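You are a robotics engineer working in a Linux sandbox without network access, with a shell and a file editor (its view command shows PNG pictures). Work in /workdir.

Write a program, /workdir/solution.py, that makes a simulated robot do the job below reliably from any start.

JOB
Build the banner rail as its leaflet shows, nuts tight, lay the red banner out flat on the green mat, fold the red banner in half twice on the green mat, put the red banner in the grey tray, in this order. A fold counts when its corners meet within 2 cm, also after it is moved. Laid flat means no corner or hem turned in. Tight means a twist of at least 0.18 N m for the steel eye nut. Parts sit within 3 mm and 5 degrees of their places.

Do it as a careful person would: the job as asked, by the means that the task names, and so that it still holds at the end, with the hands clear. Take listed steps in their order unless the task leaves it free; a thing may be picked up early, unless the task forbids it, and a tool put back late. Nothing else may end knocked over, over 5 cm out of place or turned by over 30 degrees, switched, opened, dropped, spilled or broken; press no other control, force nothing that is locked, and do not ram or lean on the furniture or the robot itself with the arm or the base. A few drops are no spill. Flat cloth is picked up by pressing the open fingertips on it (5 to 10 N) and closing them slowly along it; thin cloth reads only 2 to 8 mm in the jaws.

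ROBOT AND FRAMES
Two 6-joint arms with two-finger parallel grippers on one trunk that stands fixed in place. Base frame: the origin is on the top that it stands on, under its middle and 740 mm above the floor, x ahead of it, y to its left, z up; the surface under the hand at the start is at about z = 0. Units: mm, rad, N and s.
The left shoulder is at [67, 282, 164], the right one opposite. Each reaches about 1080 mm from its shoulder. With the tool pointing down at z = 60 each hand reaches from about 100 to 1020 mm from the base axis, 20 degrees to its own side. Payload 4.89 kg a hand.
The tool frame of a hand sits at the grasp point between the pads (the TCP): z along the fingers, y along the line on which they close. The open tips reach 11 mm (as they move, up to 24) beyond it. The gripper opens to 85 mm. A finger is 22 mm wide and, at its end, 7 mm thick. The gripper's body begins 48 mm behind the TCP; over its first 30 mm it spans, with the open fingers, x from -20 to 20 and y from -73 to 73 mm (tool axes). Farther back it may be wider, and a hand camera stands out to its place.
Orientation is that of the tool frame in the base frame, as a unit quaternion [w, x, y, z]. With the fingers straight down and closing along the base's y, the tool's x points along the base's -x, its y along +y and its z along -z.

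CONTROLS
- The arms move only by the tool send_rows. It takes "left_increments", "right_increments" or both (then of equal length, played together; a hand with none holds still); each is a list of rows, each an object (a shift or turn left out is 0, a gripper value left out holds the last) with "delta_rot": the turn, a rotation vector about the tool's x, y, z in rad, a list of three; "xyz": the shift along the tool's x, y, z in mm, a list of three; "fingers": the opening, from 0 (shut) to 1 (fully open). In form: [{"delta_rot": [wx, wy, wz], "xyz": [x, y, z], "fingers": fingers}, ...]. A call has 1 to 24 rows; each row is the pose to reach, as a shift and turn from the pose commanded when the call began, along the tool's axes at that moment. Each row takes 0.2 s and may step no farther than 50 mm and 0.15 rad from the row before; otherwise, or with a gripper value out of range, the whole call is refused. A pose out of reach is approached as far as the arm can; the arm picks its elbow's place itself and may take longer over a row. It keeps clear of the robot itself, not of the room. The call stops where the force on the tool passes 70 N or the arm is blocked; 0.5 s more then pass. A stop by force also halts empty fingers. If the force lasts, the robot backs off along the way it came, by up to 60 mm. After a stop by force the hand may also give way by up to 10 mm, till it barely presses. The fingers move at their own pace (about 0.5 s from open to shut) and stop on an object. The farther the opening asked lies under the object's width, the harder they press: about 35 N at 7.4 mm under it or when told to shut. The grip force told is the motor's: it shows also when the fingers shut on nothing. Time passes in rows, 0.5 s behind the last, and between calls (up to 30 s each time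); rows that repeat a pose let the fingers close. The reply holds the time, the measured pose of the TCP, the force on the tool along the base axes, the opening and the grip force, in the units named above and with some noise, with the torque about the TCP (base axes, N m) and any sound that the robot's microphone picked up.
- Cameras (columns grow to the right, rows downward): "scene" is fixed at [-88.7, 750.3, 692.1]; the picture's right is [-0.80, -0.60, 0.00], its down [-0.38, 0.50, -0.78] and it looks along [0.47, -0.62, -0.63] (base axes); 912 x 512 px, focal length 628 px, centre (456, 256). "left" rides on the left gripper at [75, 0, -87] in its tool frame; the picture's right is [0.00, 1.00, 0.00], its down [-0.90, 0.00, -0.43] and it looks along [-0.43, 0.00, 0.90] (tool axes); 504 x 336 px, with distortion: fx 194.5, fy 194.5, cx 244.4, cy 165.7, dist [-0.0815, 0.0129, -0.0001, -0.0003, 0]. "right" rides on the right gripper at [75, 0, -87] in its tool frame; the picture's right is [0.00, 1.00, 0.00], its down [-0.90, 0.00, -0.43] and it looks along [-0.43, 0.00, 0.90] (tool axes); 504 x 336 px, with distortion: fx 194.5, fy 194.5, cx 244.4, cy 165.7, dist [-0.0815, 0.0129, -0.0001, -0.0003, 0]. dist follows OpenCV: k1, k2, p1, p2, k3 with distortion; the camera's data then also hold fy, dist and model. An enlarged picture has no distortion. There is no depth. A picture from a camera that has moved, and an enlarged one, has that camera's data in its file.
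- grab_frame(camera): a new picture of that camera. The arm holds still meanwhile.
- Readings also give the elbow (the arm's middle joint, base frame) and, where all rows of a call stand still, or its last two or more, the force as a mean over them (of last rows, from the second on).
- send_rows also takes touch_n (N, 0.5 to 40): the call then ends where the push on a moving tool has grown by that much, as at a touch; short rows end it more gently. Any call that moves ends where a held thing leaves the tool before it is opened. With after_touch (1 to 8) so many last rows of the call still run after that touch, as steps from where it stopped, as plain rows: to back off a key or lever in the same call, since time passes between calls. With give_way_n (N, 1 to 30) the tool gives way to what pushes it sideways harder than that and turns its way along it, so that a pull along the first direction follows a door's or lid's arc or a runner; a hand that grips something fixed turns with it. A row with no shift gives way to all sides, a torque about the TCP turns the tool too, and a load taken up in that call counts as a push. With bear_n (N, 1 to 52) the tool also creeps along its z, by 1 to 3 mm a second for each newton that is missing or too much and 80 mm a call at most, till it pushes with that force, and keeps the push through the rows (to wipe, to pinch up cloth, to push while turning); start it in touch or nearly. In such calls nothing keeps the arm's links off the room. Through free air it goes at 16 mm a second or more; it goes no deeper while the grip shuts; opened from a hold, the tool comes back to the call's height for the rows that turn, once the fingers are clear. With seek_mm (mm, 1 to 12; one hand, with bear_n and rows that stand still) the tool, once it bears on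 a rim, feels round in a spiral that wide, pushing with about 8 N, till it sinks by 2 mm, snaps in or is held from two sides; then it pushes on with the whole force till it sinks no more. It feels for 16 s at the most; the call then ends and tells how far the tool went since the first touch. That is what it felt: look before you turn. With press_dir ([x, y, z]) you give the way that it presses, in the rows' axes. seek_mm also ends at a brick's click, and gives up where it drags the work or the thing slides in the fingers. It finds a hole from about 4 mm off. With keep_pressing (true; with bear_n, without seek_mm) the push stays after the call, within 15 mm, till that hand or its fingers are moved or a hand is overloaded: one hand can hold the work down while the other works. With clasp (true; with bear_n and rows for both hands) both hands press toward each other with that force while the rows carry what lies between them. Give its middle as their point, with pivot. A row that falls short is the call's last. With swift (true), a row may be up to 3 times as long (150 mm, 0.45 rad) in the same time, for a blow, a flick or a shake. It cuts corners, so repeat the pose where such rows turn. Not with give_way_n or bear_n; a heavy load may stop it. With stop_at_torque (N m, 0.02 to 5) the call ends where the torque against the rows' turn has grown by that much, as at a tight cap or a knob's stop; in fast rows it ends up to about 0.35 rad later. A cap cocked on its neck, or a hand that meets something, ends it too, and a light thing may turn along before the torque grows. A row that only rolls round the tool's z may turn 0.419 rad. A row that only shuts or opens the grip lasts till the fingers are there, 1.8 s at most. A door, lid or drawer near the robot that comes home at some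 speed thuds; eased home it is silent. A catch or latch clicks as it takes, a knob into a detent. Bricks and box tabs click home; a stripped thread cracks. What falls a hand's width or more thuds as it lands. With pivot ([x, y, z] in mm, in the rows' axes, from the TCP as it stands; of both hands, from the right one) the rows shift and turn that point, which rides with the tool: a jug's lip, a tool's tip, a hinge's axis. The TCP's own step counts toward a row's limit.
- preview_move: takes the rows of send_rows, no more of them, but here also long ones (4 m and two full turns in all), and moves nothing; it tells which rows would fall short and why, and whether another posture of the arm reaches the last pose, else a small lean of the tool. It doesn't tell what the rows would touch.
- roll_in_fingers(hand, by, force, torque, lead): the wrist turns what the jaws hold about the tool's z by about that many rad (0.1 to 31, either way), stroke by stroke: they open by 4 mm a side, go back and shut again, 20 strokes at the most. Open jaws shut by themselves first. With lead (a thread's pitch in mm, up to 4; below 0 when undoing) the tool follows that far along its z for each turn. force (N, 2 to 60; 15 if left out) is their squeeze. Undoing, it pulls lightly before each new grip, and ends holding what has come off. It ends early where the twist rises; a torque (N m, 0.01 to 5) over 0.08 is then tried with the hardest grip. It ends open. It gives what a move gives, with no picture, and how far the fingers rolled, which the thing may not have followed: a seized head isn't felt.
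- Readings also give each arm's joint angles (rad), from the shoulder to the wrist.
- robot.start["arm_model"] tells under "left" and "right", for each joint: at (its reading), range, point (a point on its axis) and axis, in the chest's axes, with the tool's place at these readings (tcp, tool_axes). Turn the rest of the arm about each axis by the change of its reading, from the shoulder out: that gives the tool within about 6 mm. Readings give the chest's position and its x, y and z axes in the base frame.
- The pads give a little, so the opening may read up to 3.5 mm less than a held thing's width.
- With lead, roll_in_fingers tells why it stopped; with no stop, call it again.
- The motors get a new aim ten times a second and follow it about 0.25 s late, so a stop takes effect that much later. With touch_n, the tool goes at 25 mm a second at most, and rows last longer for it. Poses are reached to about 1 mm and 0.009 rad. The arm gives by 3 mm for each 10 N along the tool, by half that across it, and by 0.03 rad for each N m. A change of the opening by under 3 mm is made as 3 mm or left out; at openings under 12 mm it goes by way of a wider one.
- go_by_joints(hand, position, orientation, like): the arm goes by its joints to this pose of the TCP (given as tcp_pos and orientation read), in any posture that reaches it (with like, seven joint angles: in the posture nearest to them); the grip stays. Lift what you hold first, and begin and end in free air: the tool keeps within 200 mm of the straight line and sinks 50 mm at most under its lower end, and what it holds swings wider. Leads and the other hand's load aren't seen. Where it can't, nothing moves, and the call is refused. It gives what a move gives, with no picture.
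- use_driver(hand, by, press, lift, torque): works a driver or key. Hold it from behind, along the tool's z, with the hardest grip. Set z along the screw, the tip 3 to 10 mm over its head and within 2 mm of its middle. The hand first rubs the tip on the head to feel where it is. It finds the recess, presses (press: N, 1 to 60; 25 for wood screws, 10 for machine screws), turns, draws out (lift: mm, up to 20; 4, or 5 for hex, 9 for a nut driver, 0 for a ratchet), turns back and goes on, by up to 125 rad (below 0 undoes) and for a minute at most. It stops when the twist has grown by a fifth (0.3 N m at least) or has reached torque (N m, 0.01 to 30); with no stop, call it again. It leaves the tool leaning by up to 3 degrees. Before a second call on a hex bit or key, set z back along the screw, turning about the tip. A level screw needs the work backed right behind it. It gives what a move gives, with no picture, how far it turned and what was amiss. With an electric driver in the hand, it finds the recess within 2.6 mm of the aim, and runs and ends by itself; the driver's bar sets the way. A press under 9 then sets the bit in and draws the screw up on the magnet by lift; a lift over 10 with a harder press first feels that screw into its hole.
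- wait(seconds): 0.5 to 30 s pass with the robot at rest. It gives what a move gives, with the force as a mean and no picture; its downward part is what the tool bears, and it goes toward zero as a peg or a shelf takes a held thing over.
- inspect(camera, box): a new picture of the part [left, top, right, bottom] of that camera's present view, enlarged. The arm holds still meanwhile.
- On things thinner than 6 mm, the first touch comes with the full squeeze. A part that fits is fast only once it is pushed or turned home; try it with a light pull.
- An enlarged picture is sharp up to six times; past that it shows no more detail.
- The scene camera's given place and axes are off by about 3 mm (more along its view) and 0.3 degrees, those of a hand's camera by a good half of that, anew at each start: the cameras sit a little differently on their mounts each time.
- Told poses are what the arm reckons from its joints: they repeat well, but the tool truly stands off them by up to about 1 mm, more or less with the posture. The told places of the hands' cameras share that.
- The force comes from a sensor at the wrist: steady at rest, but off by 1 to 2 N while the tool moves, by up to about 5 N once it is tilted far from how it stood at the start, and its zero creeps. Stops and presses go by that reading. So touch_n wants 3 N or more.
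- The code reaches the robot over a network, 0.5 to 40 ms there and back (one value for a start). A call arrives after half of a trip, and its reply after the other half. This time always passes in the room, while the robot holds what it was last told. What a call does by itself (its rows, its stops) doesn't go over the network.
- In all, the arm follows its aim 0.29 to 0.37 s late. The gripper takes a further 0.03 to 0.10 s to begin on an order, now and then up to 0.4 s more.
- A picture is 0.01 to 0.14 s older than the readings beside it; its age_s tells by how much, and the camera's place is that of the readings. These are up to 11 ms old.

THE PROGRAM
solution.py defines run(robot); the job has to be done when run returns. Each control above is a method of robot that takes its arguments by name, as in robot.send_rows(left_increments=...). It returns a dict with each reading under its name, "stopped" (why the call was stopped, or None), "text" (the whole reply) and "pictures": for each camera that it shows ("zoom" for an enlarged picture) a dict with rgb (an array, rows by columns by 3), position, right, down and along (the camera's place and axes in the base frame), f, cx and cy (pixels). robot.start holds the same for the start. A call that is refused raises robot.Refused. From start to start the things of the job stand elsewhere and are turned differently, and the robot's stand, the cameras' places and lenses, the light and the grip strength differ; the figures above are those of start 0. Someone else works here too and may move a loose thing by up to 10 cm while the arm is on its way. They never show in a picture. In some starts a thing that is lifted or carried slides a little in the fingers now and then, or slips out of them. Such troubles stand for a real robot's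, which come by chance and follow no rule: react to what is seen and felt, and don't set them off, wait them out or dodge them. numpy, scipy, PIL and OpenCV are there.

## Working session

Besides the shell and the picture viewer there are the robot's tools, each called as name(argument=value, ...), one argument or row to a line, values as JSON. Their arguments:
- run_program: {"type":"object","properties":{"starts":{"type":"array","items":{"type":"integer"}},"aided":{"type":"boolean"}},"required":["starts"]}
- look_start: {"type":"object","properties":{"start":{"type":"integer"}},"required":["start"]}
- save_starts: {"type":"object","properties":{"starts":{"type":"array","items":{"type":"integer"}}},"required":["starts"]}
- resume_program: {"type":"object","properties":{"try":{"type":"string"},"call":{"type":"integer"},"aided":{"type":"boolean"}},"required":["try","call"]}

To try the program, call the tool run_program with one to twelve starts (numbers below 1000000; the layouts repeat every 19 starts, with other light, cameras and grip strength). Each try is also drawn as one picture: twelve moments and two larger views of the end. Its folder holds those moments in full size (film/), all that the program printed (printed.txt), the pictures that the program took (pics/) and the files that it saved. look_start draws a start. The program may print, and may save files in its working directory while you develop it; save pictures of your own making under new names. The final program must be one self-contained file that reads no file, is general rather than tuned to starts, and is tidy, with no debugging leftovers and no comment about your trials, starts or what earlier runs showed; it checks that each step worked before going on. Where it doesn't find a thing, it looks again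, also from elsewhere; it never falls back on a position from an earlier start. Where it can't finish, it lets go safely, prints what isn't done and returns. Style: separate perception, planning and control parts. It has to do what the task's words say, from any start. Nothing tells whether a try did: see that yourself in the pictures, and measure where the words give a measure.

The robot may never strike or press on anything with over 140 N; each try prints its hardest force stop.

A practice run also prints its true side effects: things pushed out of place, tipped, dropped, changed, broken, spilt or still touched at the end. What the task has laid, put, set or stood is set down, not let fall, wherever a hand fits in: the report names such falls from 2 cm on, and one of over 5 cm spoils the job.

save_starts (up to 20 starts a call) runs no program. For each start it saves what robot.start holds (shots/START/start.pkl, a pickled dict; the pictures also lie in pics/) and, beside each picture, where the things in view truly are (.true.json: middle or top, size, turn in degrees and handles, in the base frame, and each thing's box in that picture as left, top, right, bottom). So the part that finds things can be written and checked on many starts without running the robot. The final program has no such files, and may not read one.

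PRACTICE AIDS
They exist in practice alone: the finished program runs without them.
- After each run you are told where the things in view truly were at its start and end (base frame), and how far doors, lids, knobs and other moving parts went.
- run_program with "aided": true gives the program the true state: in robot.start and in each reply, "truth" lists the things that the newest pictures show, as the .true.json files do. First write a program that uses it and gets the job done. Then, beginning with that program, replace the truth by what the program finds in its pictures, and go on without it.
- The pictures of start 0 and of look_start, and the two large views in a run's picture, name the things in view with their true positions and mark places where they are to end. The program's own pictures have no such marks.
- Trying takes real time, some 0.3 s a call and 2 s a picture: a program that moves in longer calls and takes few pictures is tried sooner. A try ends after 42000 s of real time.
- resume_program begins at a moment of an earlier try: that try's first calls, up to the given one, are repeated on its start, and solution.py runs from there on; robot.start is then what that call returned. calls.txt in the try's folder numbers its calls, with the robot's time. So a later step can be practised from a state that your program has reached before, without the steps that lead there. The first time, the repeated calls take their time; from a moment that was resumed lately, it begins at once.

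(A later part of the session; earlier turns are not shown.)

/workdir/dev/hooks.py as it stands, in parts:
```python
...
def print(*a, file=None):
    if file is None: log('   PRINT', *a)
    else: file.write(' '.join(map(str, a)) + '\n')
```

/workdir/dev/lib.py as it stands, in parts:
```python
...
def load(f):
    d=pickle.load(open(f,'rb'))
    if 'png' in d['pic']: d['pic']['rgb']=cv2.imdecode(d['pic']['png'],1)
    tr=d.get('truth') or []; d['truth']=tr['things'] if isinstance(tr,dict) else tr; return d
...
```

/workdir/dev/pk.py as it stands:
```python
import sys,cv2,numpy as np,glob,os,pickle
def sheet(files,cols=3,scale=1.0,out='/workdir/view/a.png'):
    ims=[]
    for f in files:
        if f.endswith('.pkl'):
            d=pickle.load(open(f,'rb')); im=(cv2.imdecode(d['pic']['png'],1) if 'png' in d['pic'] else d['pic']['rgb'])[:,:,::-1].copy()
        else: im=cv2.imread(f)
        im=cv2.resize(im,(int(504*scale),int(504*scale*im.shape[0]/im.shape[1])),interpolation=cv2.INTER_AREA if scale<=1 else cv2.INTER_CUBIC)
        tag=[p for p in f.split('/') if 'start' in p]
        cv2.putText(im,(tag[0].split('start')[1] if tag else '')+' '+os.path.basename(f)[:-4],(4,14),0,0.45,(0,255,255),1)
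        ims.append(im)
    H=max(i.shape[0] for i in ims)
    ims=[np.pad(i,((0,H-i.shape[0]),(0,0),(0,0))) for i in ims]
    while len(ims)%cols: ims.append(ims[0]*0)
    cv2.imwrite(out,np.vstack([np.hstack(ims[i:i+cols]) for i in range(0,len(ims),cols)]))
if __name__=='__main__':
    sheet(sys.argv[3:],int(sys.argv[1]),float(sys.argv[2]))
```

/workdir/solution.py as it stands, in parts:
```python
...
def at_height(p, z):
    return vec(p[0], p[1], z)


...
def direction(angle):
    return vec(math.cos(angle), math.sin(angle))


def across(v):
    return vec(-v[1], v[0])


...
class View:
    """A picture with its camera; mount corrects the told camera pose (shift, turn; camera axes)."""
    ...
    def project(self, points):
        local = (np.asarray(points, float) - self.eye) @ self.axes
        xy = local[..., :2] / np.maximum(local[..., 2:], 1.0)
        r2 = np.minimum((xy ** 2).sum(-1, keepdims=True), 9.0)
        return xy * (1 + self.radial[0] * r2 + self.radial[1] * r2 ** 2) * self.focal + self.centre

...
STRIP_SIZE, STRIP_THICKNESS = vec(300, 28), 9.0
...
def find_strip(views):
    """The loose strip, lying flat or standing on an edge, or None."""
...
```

View /workdir/view/a.png

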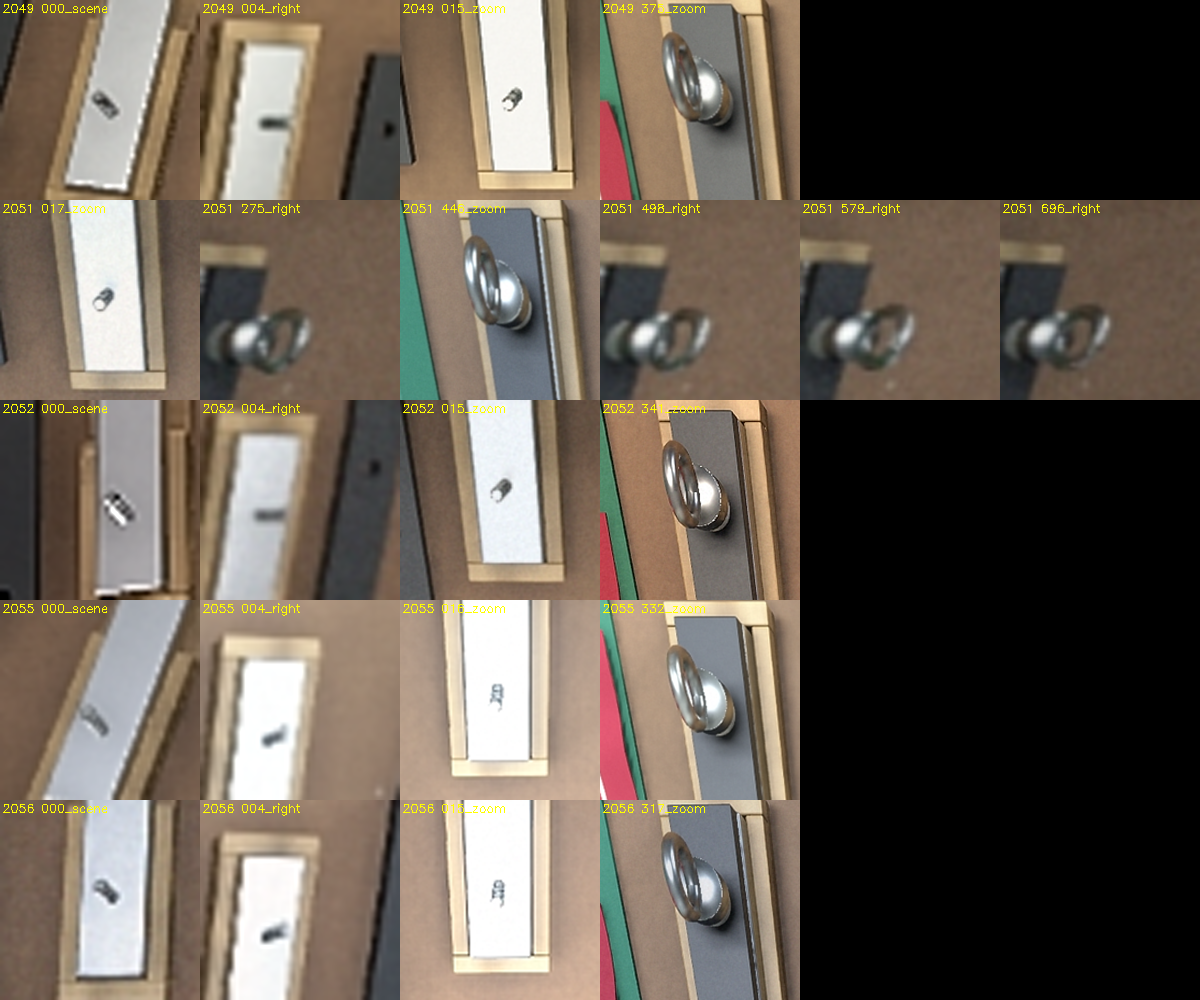

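```bash
cd /workdir && sed -n 1,292p src/60_rail.py
```

```text
# ======================================================================================
# Control: handling the parts of the kit
# ======================================================================================

LEFT_PARK = (at_height(ARM_BASE["left"] + 480 * direction(2.25), 350), tool(2.25))
RIGHT_STANDBY = (vec(380, -330, 300), tool(0))
OVERVIEW = (vec(345, 0, 440), tool(0))
# Poses from which the table is searched, each with the areas (middle, half size) enlarged from there.
SEARCHES = (
    ((vec(450, 170, 360), tool(0)), ((380, 350, 105, 210), (560, 350, 105, 210), (430, -30, 160, 200))),
    ((vec(230, 170, 360), tool(math.pi, -0.15)), ((210, 350, 105, 210), (30, 300, 105, 200), (140, -30, 160, 200))),
    ((vec(330, 260, 300), tool(math.pi / 2, -0.15)), ((160, 400, 180, 130), (480, 400, 180, 130), (330, 200, 250, 100))),
    ((vec(230, 230, 340), tool(math.pi, -0.45)), ((10, 340, 100, 160), (10, 130, 100, 130))),
    ((vec(330, 150, 340), tool(math.pi / 2)), ((190, 240, 140, 130), (450, 240, 140, 130), (400, 410, 240, 100))),
    ((vec(330, 60, 360), tool(-math.pi / 2)), ((330, 20, 230, 120), (330, -190, 230, 130))),
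    ((vec(400, -300, 360), tool(0)), ((380, -300, 170, 250), (380, -600, 170, 150))),
)


class Bench:
    """Finds, takes and sets down the parts of the kit, and keeps the idle arm out of the way."""

    def __init__(self, arms, eyes, scene):
        self.arms, self.eyes, self.scene = arms, eyes, scene
        self.held = self.first_sight = None
        self.slide_allowed = 1.6

    def clear_for(self, hand):
        idle = other(hand)
        pose = LEFT_PARK if idle == "left" else RIGHT_STANDBY
        if norm(self.arms.position(idle) - pose[0]) > 30:
            self.arms.travel({idle: pose}, 200)

    def reach(self, hand, position, axes, clearance=140.0, **options):
        self.arms.travel({hand: (position, axes)}, clearance, **options)

    def overview(self):
        for shift in (vec(0, 0, 0), vec(40, -120, 30), vec(-40, 60, 30)):
            self.arms.travel({"left": LEFT_PARK, "right": (OVERVIEW[0] + shift, OVERVIEW[1])},
                             340 if self.scene.mat is None else 200)
            view = self.eyes.whole("right")
            mat = find_mat([view])
            if mat:
                self.scene.overview, self.scene.mat = view, mat
                self.scene.leaflet = self.arms.leaflet = find_leaflet(view, mat)
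                self.scene.tray = find_tray(view, beside(mat), vec(260, 200))
                return
        raise Failed("the green mat was not found")

    def search(self, enough, strip_is_loose=False):
        """Looks over the table, pose by pose, until enough() holds."""
        scene, views = self.scene, []
        self.clear_for("right")
        scene.parts = []
        for pose, areas in SEARCHES:
            self.arms.travel({"right": pose}, 200, opening=85)
            new = [(self.eyes.area("right", vec(x, y), vec(dx, dy)), vec(x, y), vec(dx, dy)) for x, y, dx, dy in areas]
            views += [view for view, _, _ in new]
            if strip_is_loose:
                if not scene.studs:
                    scene.rail = find_bar(views, RAIL_TOP, RAIL_SIZE, True) or scene.rail
                scene.strip = find_strip(views)
                if scene.strip:
                    scene.strip.floor = scene.floor_at(scene.strip.xy)
            covered = [Box(box.xy, box.angle, box.size + 14) for box in scene.covered()]
            for view, centre, half in new:
                for xy in find_specks(view, centre, half + 25, covered, scene.posts):
                    if all(norm(xy - part.xy) > PART_RADII[part.kind] + 2 for part in scene.parts):
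                        part = fit_part(self.eyes.spot("right", at_height(xy, 10), 40), xy, scene.floor_at(xy))
                        if part and scene.rail_is_clear_of(part):
                            scene.note(part)
            if len(views) > 3 * strip_is_loose and enough():
                return True
        return False

    def calibrate(self):
        """Measures how the right camera sits on its hand, by turning it over the mat's grid."""
        for _ in range(2):
            spot, pictures, poses = at_height(self.scene.free_spot((60, 60)).xy, MAT_TOP), [], []
            for roll, height, aside in ((-2.3, 80, 0), (-0.75, 45, 0), (0.8, 80, 0), (2.35, 45, 0), (2.35, 170, 60)):
                yaw = arm_heading("right", spot) + roll
                self.reach("right", spot + at_height(direction(yaw) * aside, height), tool(yaw), 0 if pictures else 200)
                pictures.append(self.eyes.spot("right", spot, 30).picture)
                poses.append((self.arms.position("right"), self.arms.axes("right")))
            self.eyes.offset["right"] += camera_offset(pictures, poses)
            mount, disagreement = calibrate_mount(pictures, spot)
            if disagreement < 0.8:
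                self.eyes.mount["right"] = mount
                return
            self.overview()

    def look_down(self, point, radius):
        """A picture from close above with the right hand, which leans where it cannot stand upright."""
        self.clear_for("right")
        outward, to_other_arm = heading(point[:2] - ARM_BASE["right"]), heading(ARM_BASE["left"] - point[:2])
        for yaw, pitch in ((0.0, 0.0), (outward, -0.3), (outward, -0.6), (to_other_arm, -0.3), (to_other_arm, -0.6)):
            axes = tool(yaw, pitch)
            position = point + at_height(direction(yaw) * 20, 0) - 75 * axes[:, 2]
            if reach_margin("right", position, axes) > 5 and (
                    norm(position[:2] - ARM_BASE["left"]) > 190
                    or pitch < 0 and self.arms.can_follow("right", self.arms.route("right", (position, axes), 120)[1:])):
                break
        self.reach("right", position, axes, 120)
        return self.eyes.spot("right", point, radius)

    def choose_grasp(self, part):
        for grasp in grasp_options(part, self.scene)[:60]:
            route = self.arms.route(grasp.hand, (grasp.hover, grasp.axes), 140.0)
            self.clear_for(grasp.hand)
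            if self.arms.can_follow(grasp.hand, route[1:] + [(grasp.position, grasp.axes)]):
                return grasp
        self.scene.forget(part.xy)
        raise Mishap(f"no hand reaches the {part.kind}")

    def check_from_hover(self, grasp):
        """The part as seen from above the grasp."""
        part = grasp.part
        view = self.eyes.spot(grasp.hand, at_height(part.xy, part.floor + 10), 38)
        if part.kind == "strip":
            seen = fit_outline(view, strip_sides(part.floor), part.xy, 6, part.angle + vec(-0.03, 0, 0.03))
            aside = abs((seen.xy - part.xy) @ across(direction(part.angle)))
            seen = part if seen.score > 0.3 and aside < (1.5 if grasp.is_plain() else 6) else None
        else:
            self.scene.forget(part.xy)
            seen = find_spacer(view, part.xy) if part.floor == STRIP_TOP else fit_part(view, part.xy, part.floor)
            if seen:
                self.scene.note(seen)
        if seen is None:
            self.scene.parts = []
            self.scene.missed.append(grasp)
            raise Mishap(f"the {part.kind} is no longer where it was seen")
        return seen

    def take(self, part):
        """Grips and lifts a part; returns the grasp."""
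        for _ in range(3):
            grasp = self.choose_grasp(part)
            self.reach(grasp.hand, grasp.hover, grasp.axes, opening=grasp.hold.opening)
            seen = self.check_from_hover(grasp)
            if seen.kind == part.kind and norm(seen.xy - part.xy) < 10 and (
                    part.kind == "flat spacer" or abs(math.sin(seen.angle - part.angle)) < 0.35):
                return self.grip(grasp.renewed(seen))
            part = seen
        raise Mishap(f"the {part.kind} looks different at each look")

    def grip(self, grasp):
        arms, hand = self.arms, grasp.hand
        arms.move(hand, grasp.position - 36 * grasp.axes[:, 2], grasp.axes)
        arms.move(hand, grasp.position, grasp.axes, touch_n=8)
        if norm(arms.position(hand) - grasp.position) < 3:
            arms.move(hand, opening=0)
            if self.holds(grasp):
                grasp.position, grasp.axes = arms.position(hand), arms.axes(hand)
                self.held, self.scene.missed = grasp, []
                self.first_sight = self.sight_held()
                self.scene.forget(grasp.part.xy)
                arms.move(hand, grasp.position + 8 * UP - 25 * grasp.axes[:, 2], step=20)
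                self.expect_held()
                return grasp
        self.scene.missed.append(grasp)
        self.let_go(hand, grasp.hold.opening + 4)
        raise Mishap(f"the fingers missed the {grasp.part.kind}")

    def holds(self, grasp):
        return -3.6 < self.arms.width(grasp.hand) - grasp.hold.width < 1.5

    def expect_held(self):
        if not self.holds(self.held):
            raise Mishap(f"the {self.held.part.kind} slipped")

    def sight_held(self):
        """Where the camera sees an upright spacer or nut in the right hand, in the hand's axes."""
        grasp, axes = self.held, self.arms.axes("right")
        if not grasp.is_plain() or grasp.part.kind not in ("flat spacer", "standing nut"):
            return np.zeros(2)
        foot = self.arms.position("right") + axes @ grasp.foot_in_hand()
        return (find_held(self.eyes.spot("right", foot, 24), grasp.part.kind, foot) - foot[:2]) @ axes[:2, :2]

    def expect_unmoved(self):
        """A part that has slid in the fingers would miss its stud, or catch it askew."""
        self.expect_held()
        if norm(self.sight_held() - self.first_sight) > self.slide_allowed:
            self.slide_allowed += 0.3
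            raise Mishap(f"the {self.held.part.kind} has slid in the fingers")

    def lower(self, hand, position, touch_n=5.0):
        """Goes straight down to a touch, a little past the position at most; returns how far above it ended."""
        self.arms.move(hand, position - 3 * UP, touch_n=touch_n)
        return self.arms.position(hand)[2] - position[2]

    def let_go(self, hand, opening):
        self.arms.move(hand, opening=opening)
        self.arms.shift(hand, -50 * self.arms.axes(hand)[:, 2])
        if self.held and self.held.hand == hand:
            self.held = None

    def set_aside(self):
        """Puts the held part on a bare spot of the mat, turned so that the right hand takes it easily."""
        grasp = self.held
        part, hand = grasp.part, grasp.hand
        spot = self.scene.free_spot(STRIP_SIZE + 20 if part.kind == "strip" else (70, 70))
        turns = np.arange(0, 6, math.pi / 3) if part.kind == "flat spacer" else spot.angle - part.angle + vec(0, math.pi)
        poses = []
        for turned in turns:
            axes = turn(UP * turned) @ (leaned(grasp.axes, grasp.towards, -0.9) if part.kind == "tipped spacer" else grasp.axes)
            offset = axes @ grasp.axes.T @ (grasp.position - at_height(part.xy, part.floor + 7))
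            position = at_height(spot.xy, MAT_TOP + 7) + offset
            cramped = max(0.0, 30 - reach_margin(hand, position, axes))
            poses.append((abs(wrist_roll(hand, position, axes)) + cramped, turned, position, axes))
        _, turned, position, axes = min(poses, key=lambda pose: pose[0])
        self.clear_for(hand)
        self.reach(hand, position + 16 * UP, axes, 130 if self.scene.posts else 95, step=60)
        self.expect_held()
        self.lower(hand, position - 5 * UP, 4.0)
        placed = Sighting(spot.xy, part.angle + turned, 1.0, part.kind.replace("tipped", "flat"), MAT_TOP)
        if part.kind == "strip":
            self.scene.strip = placed
        else:
            self.scene.note(placed)
        self.let_go(hand, grasp.hold.opening + 6)

    def drag_aside(self, strip):
        """Presses on the strip and draws it away from the rail; from the groove beside the mat it goes lengthwise."""
        arms, rail = self.arms, self.scene.rail
        along, side = rail.local(strip.xy)
        position, axes = by_tips(at_height(strip.xy, STRIP_THICKNESS), tool(rail.angle))
        self.clear_for("right")
        self.reach("right", position + STUD_TOP * UP, axes, opening=0)
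        raised = self.lower("right", position, 4.0)
        in_groove = raised < 1 and self.scene.mat.outside(strip.xy) < 20
        goal = rail.point(-200, side) if in_groove else rail.point(along, side + math.copysign(45, side))
        if raised > -2:
            arms.shift("right", at_height(goal - strip.xy, 0), step=norm(goal - strip.xy) / 18, bear_n=8)
        arms.move("right", arms.position("right") + 60 * UP)

    def stand_up(self):
        """Hands a lying nut to the left hand, which holds it by its eye and stands it on the mat."""
        arms, grasp, part = self.arms, self.held, self.held.part
        foot, axis, _ = part_frame(part.kind, part.xy, part.angle, part.floor)
        eye_in_hand = grasp.axes.T @ (foot + EYE_HEIGHT * axis - grasp.position) * (1, 0, 1)
        axis_in_hand = unit(grasp.axes.T @ axis * (1, 0, 1))
        spot = self.scene.free_spot((70, 70)).xy
        side = 1 if axis_in_hand[0] < 0 else -1
        giving = tool(side * math.pi / 2, -side * 0.93)
        axis = giving @ axis_in_hand
        taking = np.c_[-1 * vec(1, 0, 0), np.cross(axis, vec(1, 0, 0)), -axis]
        meeting = at_height(spot, 150)
        self.reach("right", meeting - giving @ eye_in_hand, giving, 140, step=70)
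        self.expect_held()
        arms.travel({"left": (meeting + 75 * axis, taking)}, 300, opening=26)
        arms.move("left", arms.position("right") + arms.axes("right") @ eye_in_hand + 16 * axis, taking, step=25)
        arms.move("left", opening=0)
        taken = Grasp(Sighting(spot, 0.0, 1.0, "standing nut", MAT_TOP), HOLDS["standing nut"][0], "left", 0.0)
        if not self.holds(taken):
            self.let_go("left", 30)
            raise Mishap("the left hand missed the nut's eye")
        self.let_go("right", 40)
        self.held = taken
        arms.move("right", at_height(spot + vec(0, -260), 220), tool(side * math.pi / 2, -side * 0.3), step=70, swing=0.2)
        arms.move("left", taken.position + 12 * UP, taken.axes, step=35)
        self.expect_held()
        self.lower("left", taken.position - 10 * UP, 4.0)
        self.scene.note(taken.part)
        self.let_go("left", 26)

    def recover(self):
        """After a mishap: sets down what is still held, and forgets places that may have changed."""
        arms, grasp = self.arms, self.held
        if grasp and self.holds(grasp):
            try:
                self.set_aside()
            except Mishap:
                self.lower(grasp.hand, at_height(arms.position(grasp.hand), 26), 4.0)
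        if self.held:
            self.let_go(grasp.hand, grasp.hold.opening + 6)
            self.scene.parts = []


# ======================================================================================
# Control: building the rail
# ======================================================================================

SPACER_TOP = STRIP_TOP + SPACER_HEIGHT
WRIST_RANGE = 2.85
THREAD_OVERRUN = 0.1  # the thread takes whole half turns and this much more; the eyes end along the rail
THREAD_PITCH, SNUG_TORQUE, TIGHT_TORQUE = 1.0, 0.13, 0.33
# Where a nut is tried on its stud, from the middle outwards; it drops on within about a millimetre.
TAPS = [at_height(radius * direction(2 * math.pi * k / count), 0)
        for radius, count in ((0.0, 1), (1.5, 6), (2.8, 12)) for k in range(count)]
```

```bash
cd /workdir && sed -n 348,534p src/60_rail.py; ls runs/111_start2058/pics/*.png | xargs -n1 basename | head -70 | tr '\n' ' '
```

```text
    def measure_strip(self):
        strip, holes = self.scene.strip, []
        for angle in (strip.angle, strip.angle + math.pi):
            hole = at_height(strip.xy + STUD_OFFSET * direction(angle), strip.floor + STRIP_THICKNESS)
            view = self.bench.look_down(hole, 43)
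            holes.append(fit_outline(view, strip_end(strip.floor), hole[:2], 9, angle + vec(-0.04, 0, 0.04), 0.6))
        span = holes[0].xy - holes[1].xy
        if min(hole.score for hole in holes) < 0.25 or abs(norm(span) - 2 * STUD_OFFSET) > 2.5:
            raise Mishap("the strip's holes were not seen")
        return Sighting((holes[0].xy + holes[1].xy) / 2, heading(span), 1.0, "strip", strip.floor)

    def fit_strip(self):
        """Puts the strip on the studs; one that cannot be gripped as it lies is only drawn aside."""
        bench, scene = self.bench, self.scene
        if scene.strip is None:
            self.find_kit()
        cradle, half = scene.covered()[0], STRIP_SIZE[0] / 2 * direction(scene.strip.angle)
        if scene.strip.kind != "strip" or cradle.outside(scene.strip.xy) < 30:
            return bench.drag_aside(scene.strip)
        leaning = cradle.outside(scene.strip.xy + np.outer(np.linspace(-1, 1, 13), half)).min() < 12
        self.strip_tries += 1
        if leaning or self.strip_tries % 4 == 0 or not bench.choose_grasp(scene.strip).is_plain():
            bench.take(scene.strip)
            bench.set_aside()
        scene.studs = []
        self.measure_rail(RAIL_TOP)
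        grasp = bench.take(self.measure_strip())
        self.thread_on(scene.rail.xy, RAIL_TOP, wrap(scene.rail.angle - grasp.part.angle, math.pi))

    def has_strip(self):
        self.scene.strip = None
        try:
            return self.measure_rail(STRIP_TOP)
        except Mishap:
            return False

    def poise(self, xy, seat, turned):
        """Brings the held part, turned by this angle, over the studs; returns the hand's place for it on its seat."""
        grasp = self.bench.held
        axes = turn(UP * turned) @ grasp.axes
        seated = at_height(xy, seat) - axes @ grasp.foot_in_hand()
        above = seated + (STUD_TOP + 11 - seat) * UP
        self.bench.reach("right", above, axes, above[2] + (32 if self.scene.posts else 7), step=60)
        self.bench.expect_unmoved()
        return seated

    def thread_on(self, xy, seat, turned):
        """Lowers the held strip or spacer over the studs and lets it go; a jammed one is not pulled off again."""
        arms, bench, grasp = self.arms, self.bench, self.bench.held
        seated = self.poise(xy, seat, turned)
        above = seated + (STUD_TOP + 3 - seat) * UP
        unloaded = arms.move_and_weigh("right", above, 12)
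        bench.expect_held()
        if bench.lower("right", seated) > 1.3 and bench.holds(grasp):
            arms.roll("right", 0, 1, bear_n=8, seek_mm=3)
        ended = arms.position("right")
        if bench.holds(grasp) and -4 < ended[2] - seated[2] < 6:
            return bench.let_go("right", grasp.hold.opening)
        if arms.move_and_weigh("right", at_height(ended, above[2] + 6), 4) > unloaded + 0.7:
            bench.lower("right", ended)
            bench.let_go("right", grasp.hold.opening)
        raise Mishap(f"the {grasp.part.kind} did not go on")

    def tap_on(self, xy, turned):
        """Taps the held nut about on the stud's top until it drops on; dragging it there would unseat the rail."""
        arms, bench = self.arms, self.bench
        centred = self.poise(xy, STUD_TOP, turned)
        aside = 5 * arms.axes("right")[:, 1]
        arms.shift("right", aside)
        rim = bench.lower("right", centred + aside - 2 * UP, 3.0) - 2
        for tap in TAPS if rim > -4.5 else ():
            spot = centred + tap + rim * UP
            arms.follow([{"right": (at_height(point, spot[2] + 3),)} for point in (arms.position("right"), spot)])
            bench.expect_held()
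            sunk = -bench.lower("right", spot, 3.0)
            if sunk > 1.2:
                return
            rim -= min(sunk, 0.3)
        arms.shift("right", 15 * UP)
        raise Mishap("the nut did not go on")

    def fetch(self, kind, lying):
        """Gets a part of this kind into the right hand, upright; returns the grasp."""
        bench, scene = self.bench, self.scene

        def wanted():
            return [part for part in scene.parts if part.kind in (kind, lying)]

        for _ in range(4):
            if not wanted() and not bench.search(wanted):
                raise Failed(f"no {kind.split()[1]} was found")
            grasp = bench.take(min(wanted(), key=lambda part: (
                scene.misses_at(part.xy) // 2, part.kind != kind, -part.floor, norm(part.xy - scene.mat.xy))))
            if grasp.is_plain() and grasp.part.kind == kind:
                return grasp
            if grasp.is_plain() and grasp.part.kind == "lying nut":
                bench.stand_up()
            else:
                bench.set_aside()
        raise Mishap(f"no {kind} is in the hand")

    def fit_spacer(self, index):
        grasp = self.fetch("flat spacer", "tipped spacer")
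        self.thread_on(self.scene.studs[index], STRIP_TOP, -grasp.yaw)

    def has_spacer(self, index):
        """Looks at a stud and measures it anew; a spacer that stands beside it is noted as a loose part."""
        xy = self.scene.studs[index]
        view = self.bench.look_down(at_height(xy, STUD_TOP - 10), 32)
        spacer = find_spacer(view, xy)
        if spacer and norm(spacer.xy - xy) > 8:
            self.scene.note(spacer)
            return False
        seen = (fit_outline(view, stud(SPACER_TOP), spacer.xy, 0.8, blur=0.3) if spacer
                else fit_outline(view, stud(STRIP_TOP), xy, 9, blur=0.6))
        if seen.score < 0.25:
            raise Mishap("a stud was not seen")
        self.scene.studs[index] = seen.xy
        return spacer is not None

    def fit_nut(self, index):
        if not self.has_spacer(index):
            return self.fit_spacer(index)
        grasp = self.fetch("standing nut", "lying nut")
        wound = arm_heading("right", at_height(self.scene.studs[index], 90)) + WRIST_RANGE
        yaw = wound - (wound - self.scene.rail.angle - THREAD_OVERRUN) % math.pi
        self.tap_on(self.scene.studs[index], yaw - grasp.yaw)
        self.screw_down(self.home[index])
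        self.scene.posts.append(at_height(self.home[index], SPACER_TOP + EYE_HEIGHT + EYE_RADIUS + EYE_WIRE))

    def screw_down(self, home):
        """Starts the thread under a light push, then turns the nut half a turn at a time until it is tight."""
        arms = self.arms
        arms.roll("right", 0, 1, bear_n=6)
        height, turned = arms.position("right")[2], WRIST_RANGE - arms.joints("right")[-1]
        arms.roll("right", turned, 0.39, bear_n=6)
        for _ in range(18):
            if not self.regrip(home, height - THREAD_PITCH * turned / (2 * math.pi)):
                break
            rest, start = arms.twist("right"), arms.joints("right")[-1]
            snug = arms.roll("right", math.pi, 0.4, bear_n=4, stop_at_torque=SNUG_TORQUE)["stopped"]
            if snug and self.tighten(rest):
                self.bench.let_go("right", 40)
                if turned < 3 * 2 * math.pi:
                    raise Failed("an eye nut jammed before it was down")
                return
            turned += arms.joints("right")[-1] - start
        self.bench.let_go("right", 40)
        raise Mishap("the nut did not come tight")

    def regrip(self, xy, height):
        """Lets the nut's eye go, turns back by half a turn and takes it again."""
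        position, axes = at_height(xy, height), leveled(self.arms.aim["right"][1])
        stages = [(position, axes, None), (None, None, 40)]
        stages += [(None, axes @ turn(UP * -math.pi * k / 2)) for k in (1, 2)] + [(None, None, 0)]
        self.arms.follow([{"right": stage} for stage in stages], swing=0.42)
        return self.bench.holds(self.bench.held)

    def tighten(self, rest):
        """Turns on slowly; tells whether the full twist was reached before the wrist ran out of room."""
        arms = self.arms
        while arms.joints("right")[-1] < 2.9:
            twist = arms.twist("right") - rest
            if twist < -0.06:
                arms.roll("right", 0.07, 0.04)
            elif twist > TIGHT_TORQUE - 0.04 or arms.roll("right", min(0.7, 3.0 - arms.joints("right")[-1]), 0.03,
                                                         stop_at_torque=TIGHT_TORQUE - twist)["stopped"]:
                return True
        return False

    def feel_strip(self, end):
        """Touches the strip near this end of the rail; returns how far above its proper height it lies."""
        rail = self.scene.rail
        position, axes = by_tips(at_height(rail.point(70 * end), STRIP_TOP), tool(rail.angle))
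        self.bench.reach("right", position + 16 * UP, axes, opening=0)
        return self.bench.lower("right", position, 4.0)

    def seat_rail(self):
        """Rubs an end that has ridden up back into the cradle; tells whether the rail lies in it."""
        for inward, aside in ((12, 0), (0, 8), (0, -12), (12, 0), (0, 12), (12, 0), (0, 0)):
            raised, end = max((self.feel_strip(end), end) for end in (1, -1))
            if raised < 3:
                break
            self.feel_strip(end)
            self.arms.shift("right", at_height(vec(-end * inward, aside) @ self.scene.rail.basis, 0), step=0.8, bear_n=6)
        self.arms.shift("right", 80 * UP)
        return raised < 3
000_left.png 000_right.png 000_scene.png 001_left.png 002_right.png 004_right.png 007_zoom.png 008_zoom.png 009_zoom.png 010_zoom.png 011_zoom.png 012_zoom.png 015_zoom.png 016_zoom.png 017_zoom.png 018_zoom.png 019_zoom.png 022_zoom.png 024_zoom.png 026_zoom.png 029_zoom.png 031_zoom.png 045_zoom.png 059_zoom.png 061_zoom.png 063_zoom.png 066_zoom.png 068_zoom.png 070_zoom.png 073_zoom.png 074_zoom.png 075_zoom.png 076_zoom.png 077_zoom.png 078_zoom.png 081_zoom.png 082_zoom.png 083_zoom.png 084_zoom.png 088_zoom.png 090_zoom.png 092_zoom.png 095_zoom.png 097_zoom.png 099_zoom.png 102_zoom.png 103_zoom.png 104_zoom.png 105_zoom.png 106_zoom.png 107_zoom.png 110_zoom.png 111_zoom.png 112_zoom.png 113_zoom.png 116_zoom.png 119_zoom.png 121_zoom.png 123_zoom.png 126_zoom.png 128_zoom.png 130_zoom.png 131_zoom.png 132_zoom.png 133_zoom.png 135_zoom.png 136_zoom.png 139_zoom.png 140_zoom.png 141_zoom.png xargs: basename: terminated by signal 13
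```

```bash
cd /workdir && d=runs/111_start2058/pics; python dev/pk.py 5 0.55 $d/004_right.png $d/{008,009,010,012,015,016,017,018,019,045,059,061,063,066,068,070,073,074,075,076,077,078,081,082}_zoom.png
```

```text
(no output)
```

View /workdir/view/a.png

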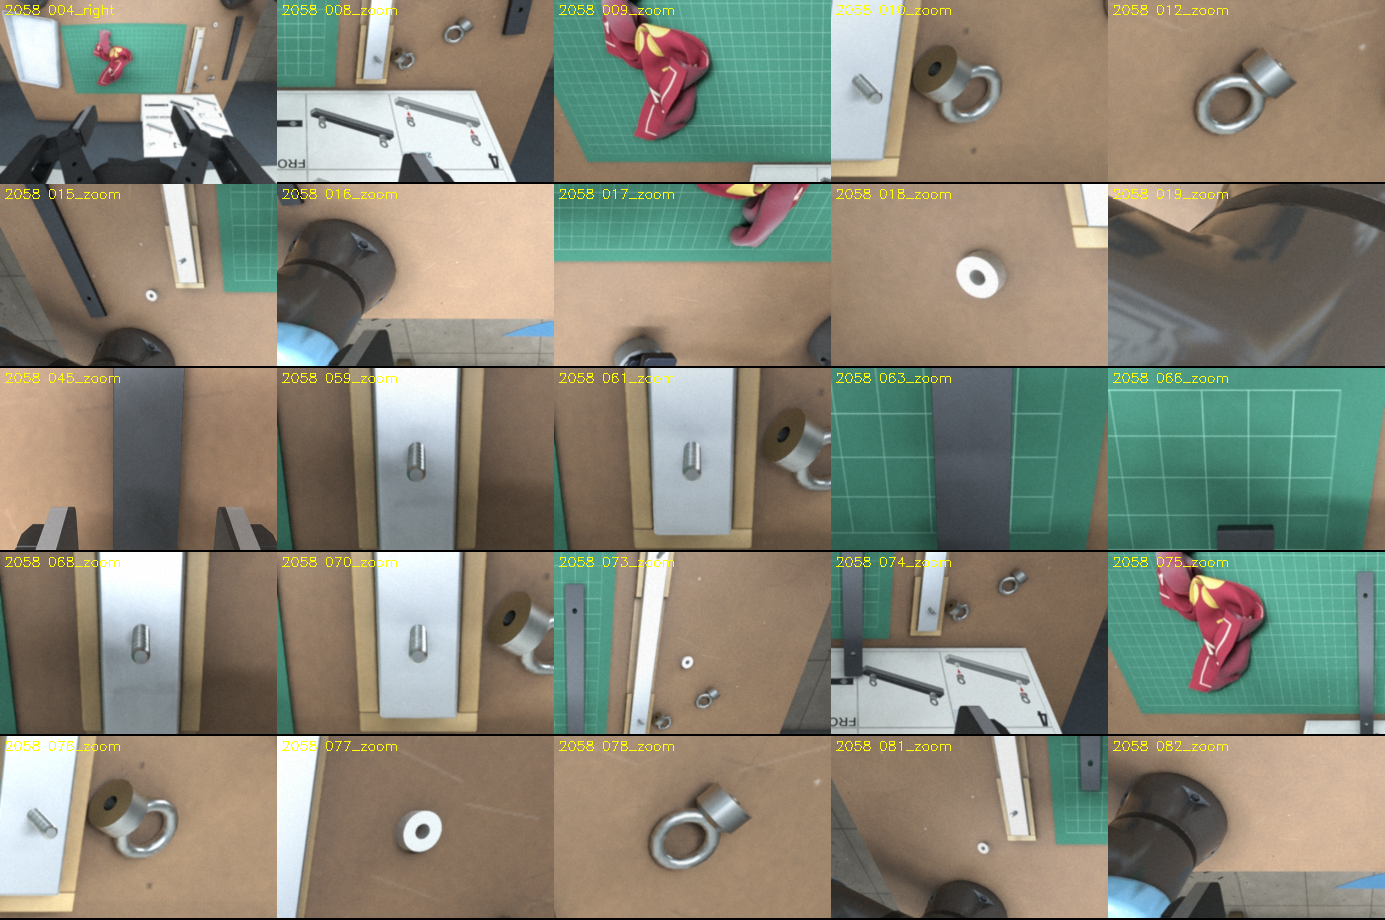

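```bash
cd /workdir && sed -n 1,184p src/24_find.py | grep -n "def find_bar" -A75; grep -n "class View" -A30 src/20_vision.py; grep -n "def area" -A28 src/52_eyes.py
```

```text
56:def find_bar(views, z, size, bright):
57-    """The best match for a long grey bar, bright or dark, whose top lies at this height."""
58-    pitch, total, count = 2.5, 0.0, 0.0
59-    for view in views:
60-        plan = Plan(view, vec(330, 150), 560, z, pitch)
61-        hues, grey, light = plan.colours()
62-        match = np.clip(2.5 * grey - 0.9, 0, 1) * (np.abs(hues) < 0.3) * ((light > 0.22) == bright)
63-        total, count = total + match * plan.seen, count + plan.seen
64-    image = np.where(count > 0, total / np.maximum(count, 1), 0.5).astype(np.float32)
65-    middle, (length, width) = image.shape[0] // 2, np.round(size / pitch).astype(int)
66-    best = (0.0, None)
67-    for degrees in np.arange(-90, 90, 1.5):
68-        spin = cv2.getRotationMatrix2D((middle, middle), degrees, 1)
69-        turned = cv2.warpAffine(image, spin, image.shape)
70-        flank, gap = cv2.blur(turned, (length + 1, 3)), width // 2 + 5
71-        scores = cv2.blur(turned, (length + 1, width | 1)) - np.maximum(np.roll(flank, gap, 0), np.roll(flank, -gap, 0))
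72-        if scores.max() > best[0]:
73-            xy = plan.point(cv2.invertAffineTransform(spin) @ np.r_[peak(scores), 1])
74-            best = (scores.max(), Box(xy, math.radians(degrees), size))
75-    return best[1] if best[0] > 0.5 else None
76-
77-
78-def find_strip(views):
79-    """The loose strip, lying flat or standing on an edge, or None."""
80-    for kind, z, width in (("strip", STRIP_THICKNESS, STRIP_SIZE[1]), ("standing strip", 20.0, 15.0)):
81-        bar = find_bar(views, z, vec(STRIP_SIZE[0], width), False)
82-        if bar:
83-            return Sighting(bar.xy, bar.angle, 1.0, kind)
84-    return None
85-
86-
87-def find_specks(view, centre, half, covered, posts):
88-    """Places of small things that stand out from the table or the mat, clear of covered boxes and of posts."""
89-    plan = Plan(view, centre, half, 6.0, 1.0)
90-    hues, grey, _ = plan.colours()
91-    mat, table = hues < -0.4, (np.abs(hues) < 0.25) & (np.abs(grey) < 0.3)
92-    ground = morph(plan.seen & (mat | table), cv2.MORPH_OPEN, 4)
93-    banner = morph(morph(hues > 0.35, cv2.MORPH_OPEN, 4), cv2.MORPH_DILATE, 8)
94-    inside = morph(hull(ground), cv2.MORPH_ERODE, 3) & ~banner
95-    for box in covered:
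96-        inside &= box.outside(plan.xy) > 0
97-    for base in ARM_BASE.values():
98-        inside &= np.linalg.norm(plan.xy - base, axis=-1) > 85
99-    for top in posts:
100-        shadow = np.zeros(inside.shape, np.uint8)
101-        cv2.line(shadow, *map(tuple, plan.cast([at_height(top, RAIL_TOP), top]).tolist()), 1, 44)
102-        inside &= shadow == 0
103-    odd = morph(inside & (grey > 0.35) & (np.abs(hues) < 0.3), cv2.MORPH_OPEN, 1)
104-    labels, _ = ndimage.label(morph(odd, cv2.MORPH_CLOSE, 4))
105-    specks = []
106-    for index, window in enumerate(ndimage.find_objects(labels), 1):
107-        pixels = np.argwhere(labels[window] == index)[:, ::-1] + (window[1].start, window[0].start)
108-        size = sorted(cv2.minAreaRect(pixels.astype(np.float32))[1])
109-        if len(pixels) > 70 and size[0] > 7 and 12 < size[1] < 60:
110-            specks.append(plan.point(pixels.mean(0)))
111-        if size[0] > 15 and 48 < size[1] < 95:  # as large as two parts that touch
112-            offsets = pixels - pixels.mean(0)
113-            along = offsets @ np.linalg.svd(offsets, full_matrices=False)[2][0]
114-            specks += [plan.point(pixels[way * along > 0].mean(0)) for way in (-1, 1)]
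115-    return specks
116-
117-
118-def shade_round(view, point, radius):
119-    """The median greyness and lightness (over that of the table) on a level circle round a point.
120-
121-    What is overexposed is lighter than it reads.
122-    """
123-    plan = Plan(view, point, 45, point[2], 0.5)
124-    _, grey, light = plan.colours()
125-    light = light + 0.3 * np.clip((plan.rgb[..., 1] - 230.0) / 15, 0, 1)
126-    ring = np.abs(np.linalg.norm(plan.xy - point[:2], axis=-1) - radius) < 0.8
127-    return float(np.median(grey[ring])), float(np.median(light[ring]))
128-
129-
130-def is_white(view, part):
131-    top = at_height(part.xy, part.floor + (SPACER_HEIGHT if part.kind == "flat spacer" else 2 * SPACER_RADIUS))
59:class View:
60-    """A picture with its camera; mount corrects the told camera pose (shift, turn; camera axes)."""
61-
62-    def __init__(self, picture, mount=np.zeros(6)):
63-        self.picture = picture
64-        self.rgb = picture["rgb"]
65-        told = np.array([picture["right"], picture["down"], picture["along"]], float).T
66-        self.eye = np.array(picture["position"], float) + told @ mount[:3]
67-        self.axes = told @ turn(mount[3:])
68-        self.focal = vec(picture["f"], picture.get("fy", picture["f"]))
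69-        self.centre = vec(picture["cx"], picture["cy"]) - 0.5
70-        self.radial = np.array(picture.get("dist", [0, 0]), float)[:2]
71-        self.tensors = {}
72-
73-    def project(self, points):
74-        local = (np.asarray(points, float) - self.eye) @ self.axes
75-        xy = local[..., :2] / np.maximum(local[..., 2:], 1.0)
76-        r2 = np.minimum((xy ** 2).sum(-1, keepdims=True), 9.0)
77-        return xy * (1 + self.radial[0] * r2 + self.radial[1] * r2 ** 2) * self.focal + self.centre
78-
79-    def scale(self, point):
80-        """Pixels to a millimetre at this point."""
81-        return self.focal[0] / max(1.0, (np.asarray(point, float) - self.eye) @ self.axes[:, 2])
82-
83-    def shows(self, pixels, past_fingers=False):
84-        """Which pixels lie in the picture, and as a rule above the hand's own fingers."""
85-        height, width = self.rgb.shape[:2]
86-        bottom = height - 1 if past_fingers else min(height - 1, self.centre[1] + FINGER_LINE * self.focal[1])
87-        return (pixels[..., 0] >= 1) & (pixels[..., 0] <= width - 2) & (pixels[..., 1] >= 1) & (pixels[..., 1] <= bottom - 1)
88-
89-    def edge_strength(self, pixels, normals, blur):
37:    def area(self, hand, centre, half, z=0.0):
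38-        return self.enlarge(hand, [at_height(centre + half * vec(i, j), z) for i in (-1, 1) for j in (-1, 1)])
39-
40-    def spot(self, hand, point, radius):
41-        return self.enlarge(hand, circle(point, UP, radius, radius / 2)[:, :3])
42-
43-
44-PART_RADII = {"flat spacer": 9.0, "tipped spacer": 11.0, "lying nut": 20.0, "standing nut": 15.0}
45-
46-
47-class Scene:
48-    """What has been seen on the table; posts are the tops of mounted nuts, missed the grasps that failed."""
49-
50-    def __init__(self):
51-        self.mat = self.rail = self.strip = self.leaflet = self.tray = self.overview = None
52-        self.parts, self.studs, self.posts, self.missed = [], [], [], []
53-
54-    def floor_at(self, xy):
55-        return MAT_TOP if self.mat.outside(xy) < 0 else 0.0
56-
57-    def covered(self):
58-        """The ground that the rail in its cradle and the loose strip take up."""
59-        boxes = [Box(self.rail.xy, self.rail.angle, RAIL_SIZE + (16, 16))] if self.rail else []
60-        return boxes + ([Box(self.strip.xy, self.strip.angle, STRIP_SIZE)] if self.strip else [])
61-
62-    def hand_room(self, position, axes, opening):
63-        """How far a hand that stands on the table stays from the leaflet, the finished rail and the tray's rim."""
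64-        body, tips = (position + points @ axes.T for points in (HAND_CORNERS, fingertip_corners(opening + 16)))
65-        gaps = [leaflet_clearance(self.leaflet, position, axes), body[:, 2].min() - MAT_TOP]
```

```bash
cd /workdir && python - <<'E'
import json,cv2,numpy as np,math
import solution as S
def V(n,s=2058):
    p=f'runs/111_start{s}/pics/{n}'; d=json.load(open(p+'.json')); d['rgb']=cv2.imread(p+'.png')[:,:,::-1].copy(); return S.View(d)
vs=[V(f'{n:03d}_zoom') for n in (7,8,9,15,16,17)]
for k in (3,6):
    b=S.find_strip(vs[:k]); print(k,b and (b.xy,math.degrees(b.angle),b.kind))
ims=[]
for n in ('004_right','007_zoom','015_zoom','045_zoom'):
    v=V(n); im=v.rgb[:,:,::-1].copy()
    for xy,a,c in (((307,479),math.radians(5),(0,255,0)),(b.xy,b.angle,(0,0,255))):
        d=S.direction(a); n_=S.across(d)
        pts=[S.at_height(np.array(xy)+i*S.STRIP_SIZE[0]/2*d+j*S.STRIP_SIZE[1]/2*n_,10) for i,j in ((-1,-1),(1,-1),(1,1),(-1,1))]
        cv2.polylines(im,[v.project(np.array(pts)).astype(np.int32)],True,c,1)
    ims.append(cv2.resize(im,(600,400)))
cv2.imwrite('view/a.png',np.vstack([np.hstack(ims[:2]),np.hstack(ims[2:])]))
E
sed -n 40,62p runs/111_start2058/calls.txt
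```

```text
3 (array([310.34132196, 479.44653079]), 4.5, 'strip')
6 (array([306.86043576, 477.78443511]), 6.000000000000001, 'strip')
40 36.2 s inspect
41 37.3 s send_rows
42 39.5 s send_rows
43 40.6 s send_rows
44 41.6 s send_rows
45 43.9 s send_rows
46 45.0 s send_rows
47 46.5 s send_rows
48 47.6 s send_rows
49 51.7 s send_rows
50 55.1 s send_rows
51 55.1 s inspect
52 57.6 s send_rows
53 57.6 s inspect
54 59.2 s send_rows
55 59.2 s inspect
56 62.0 s send_rows
57 62.0 s inspect
58 63.5 s send_rows
59 63.5 s inspect
60 65.2 s send_rows
61 65.2 s inspect
62 67.0 s send_rows
```

View /workdir/view/a.png

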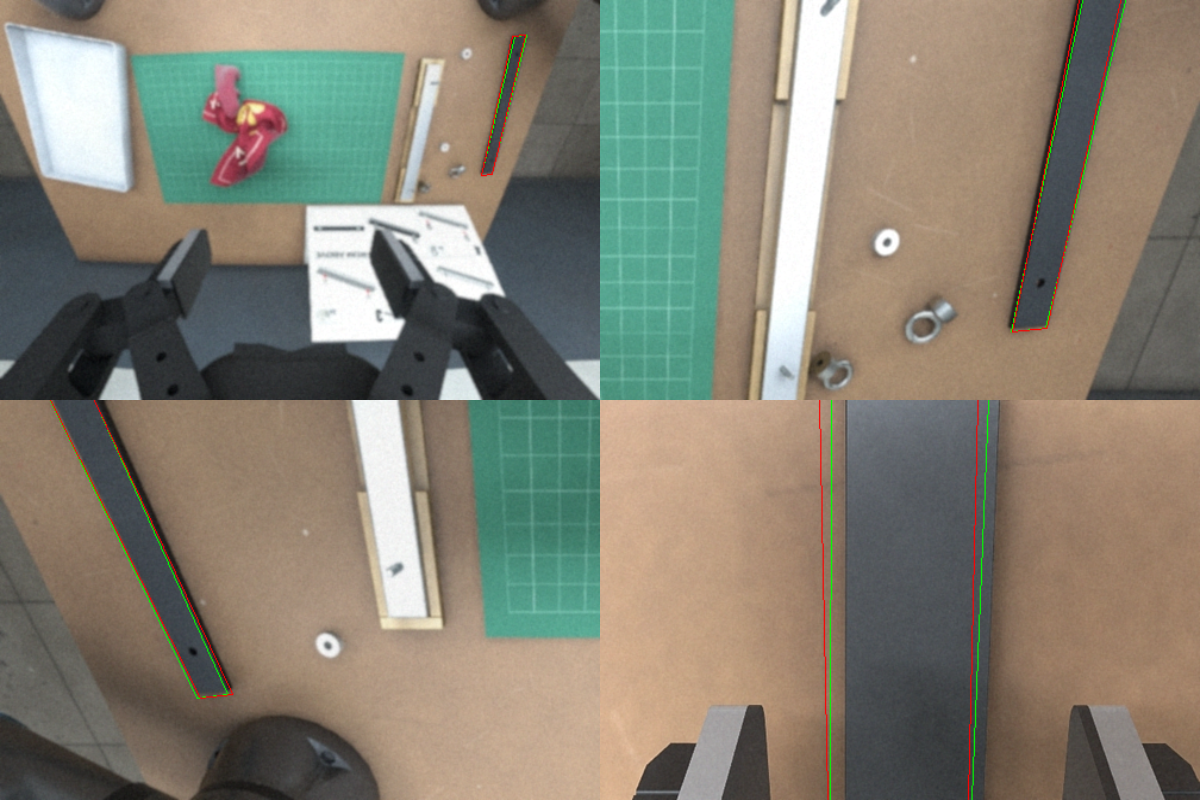

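```bash
cd /workdir && d=runs/111_start2048/pics; ls $d/*.png | xargs -n1 basename | sed 's/_zoom.png//' | tr '\n' ' '
```

```text
000_left.png 000_right.png 000_scene.png 001_left.png 002_right.png 004_right.png 007 008 009 010 011 012 013 016 017 018 019 020 023 025 027 030 032 035 038 040 043 047 057 060 062 063 064 065 066 067 068 071 072 073 074 075 077 081 083 085 089 092 106 108 111 116 120 127 130 135 138 145 147 151 161 163 164 165 166 167 171 181 183 184 185 186 187 191 193 195 196 197 198 199 203 205 207 208 209 210 211 214 227 229 231 232 233 234 235 239 241 243 244 245 246 247 250 272 276 279 318 321 323 325 326 327 328 332 334 336 337 338 339 342 354 374 378 382 423 425 433 435 449 451 461 464 473 475 481 484 485 486 487 489 497 503 509 511_right.png 513 524_right.png 528 534 
```

View /workdir/runs/111_start2048/film.png

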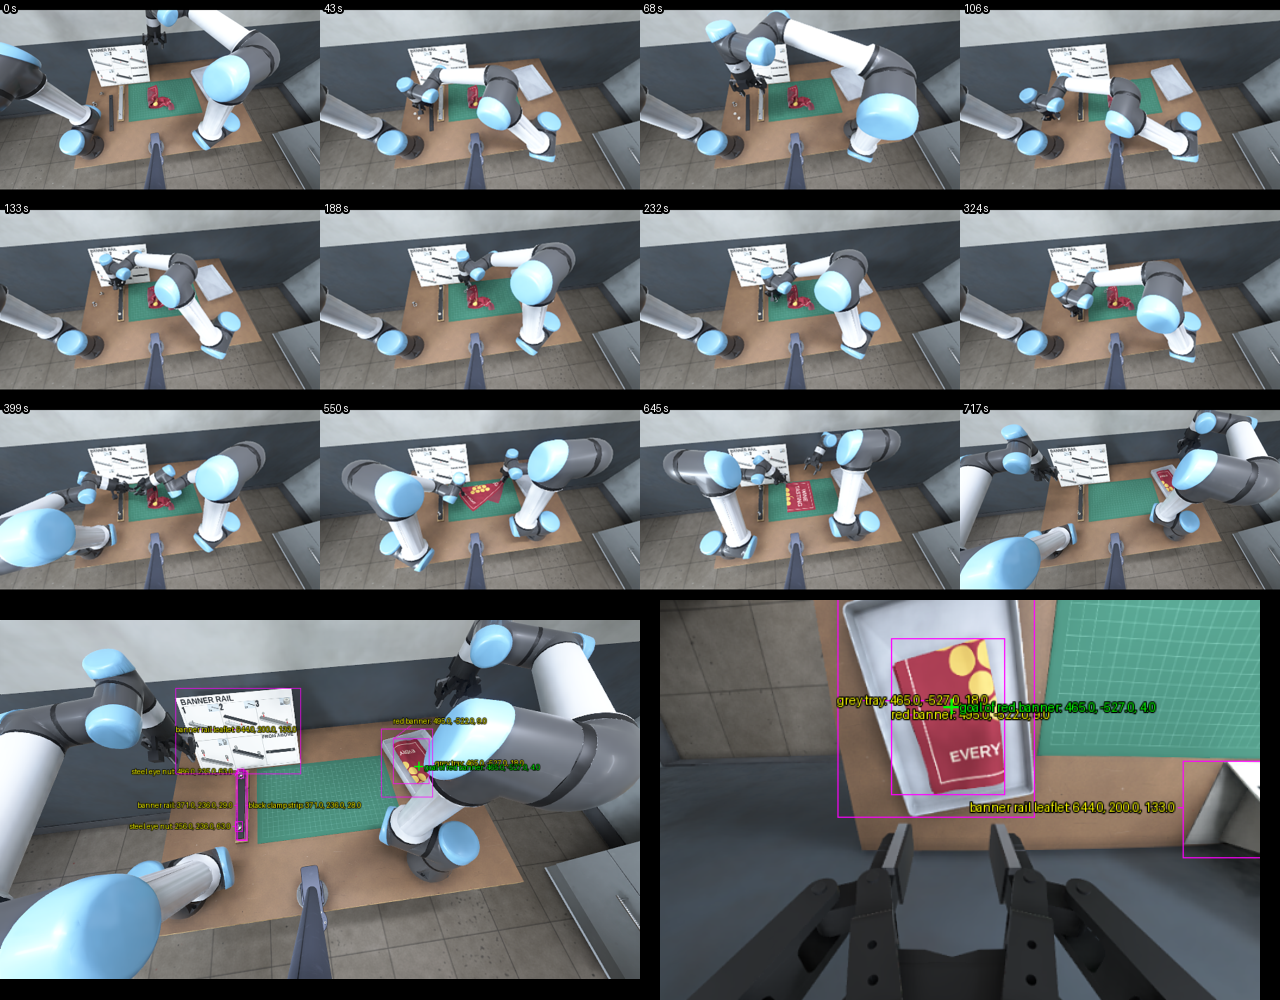

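```bash
cd /workdir && d=runs/111_start2048/pics; python dev/pk.py 6 0.48 $d/{147,151,161,163,164,165,166,167,171,181,184,185,186,187,191,193,196,198,199,203,205,210,211,214,227,229,234,235,239,241,246,247,250,272,276,279}_zoom.png
```

```text
(no output)
```

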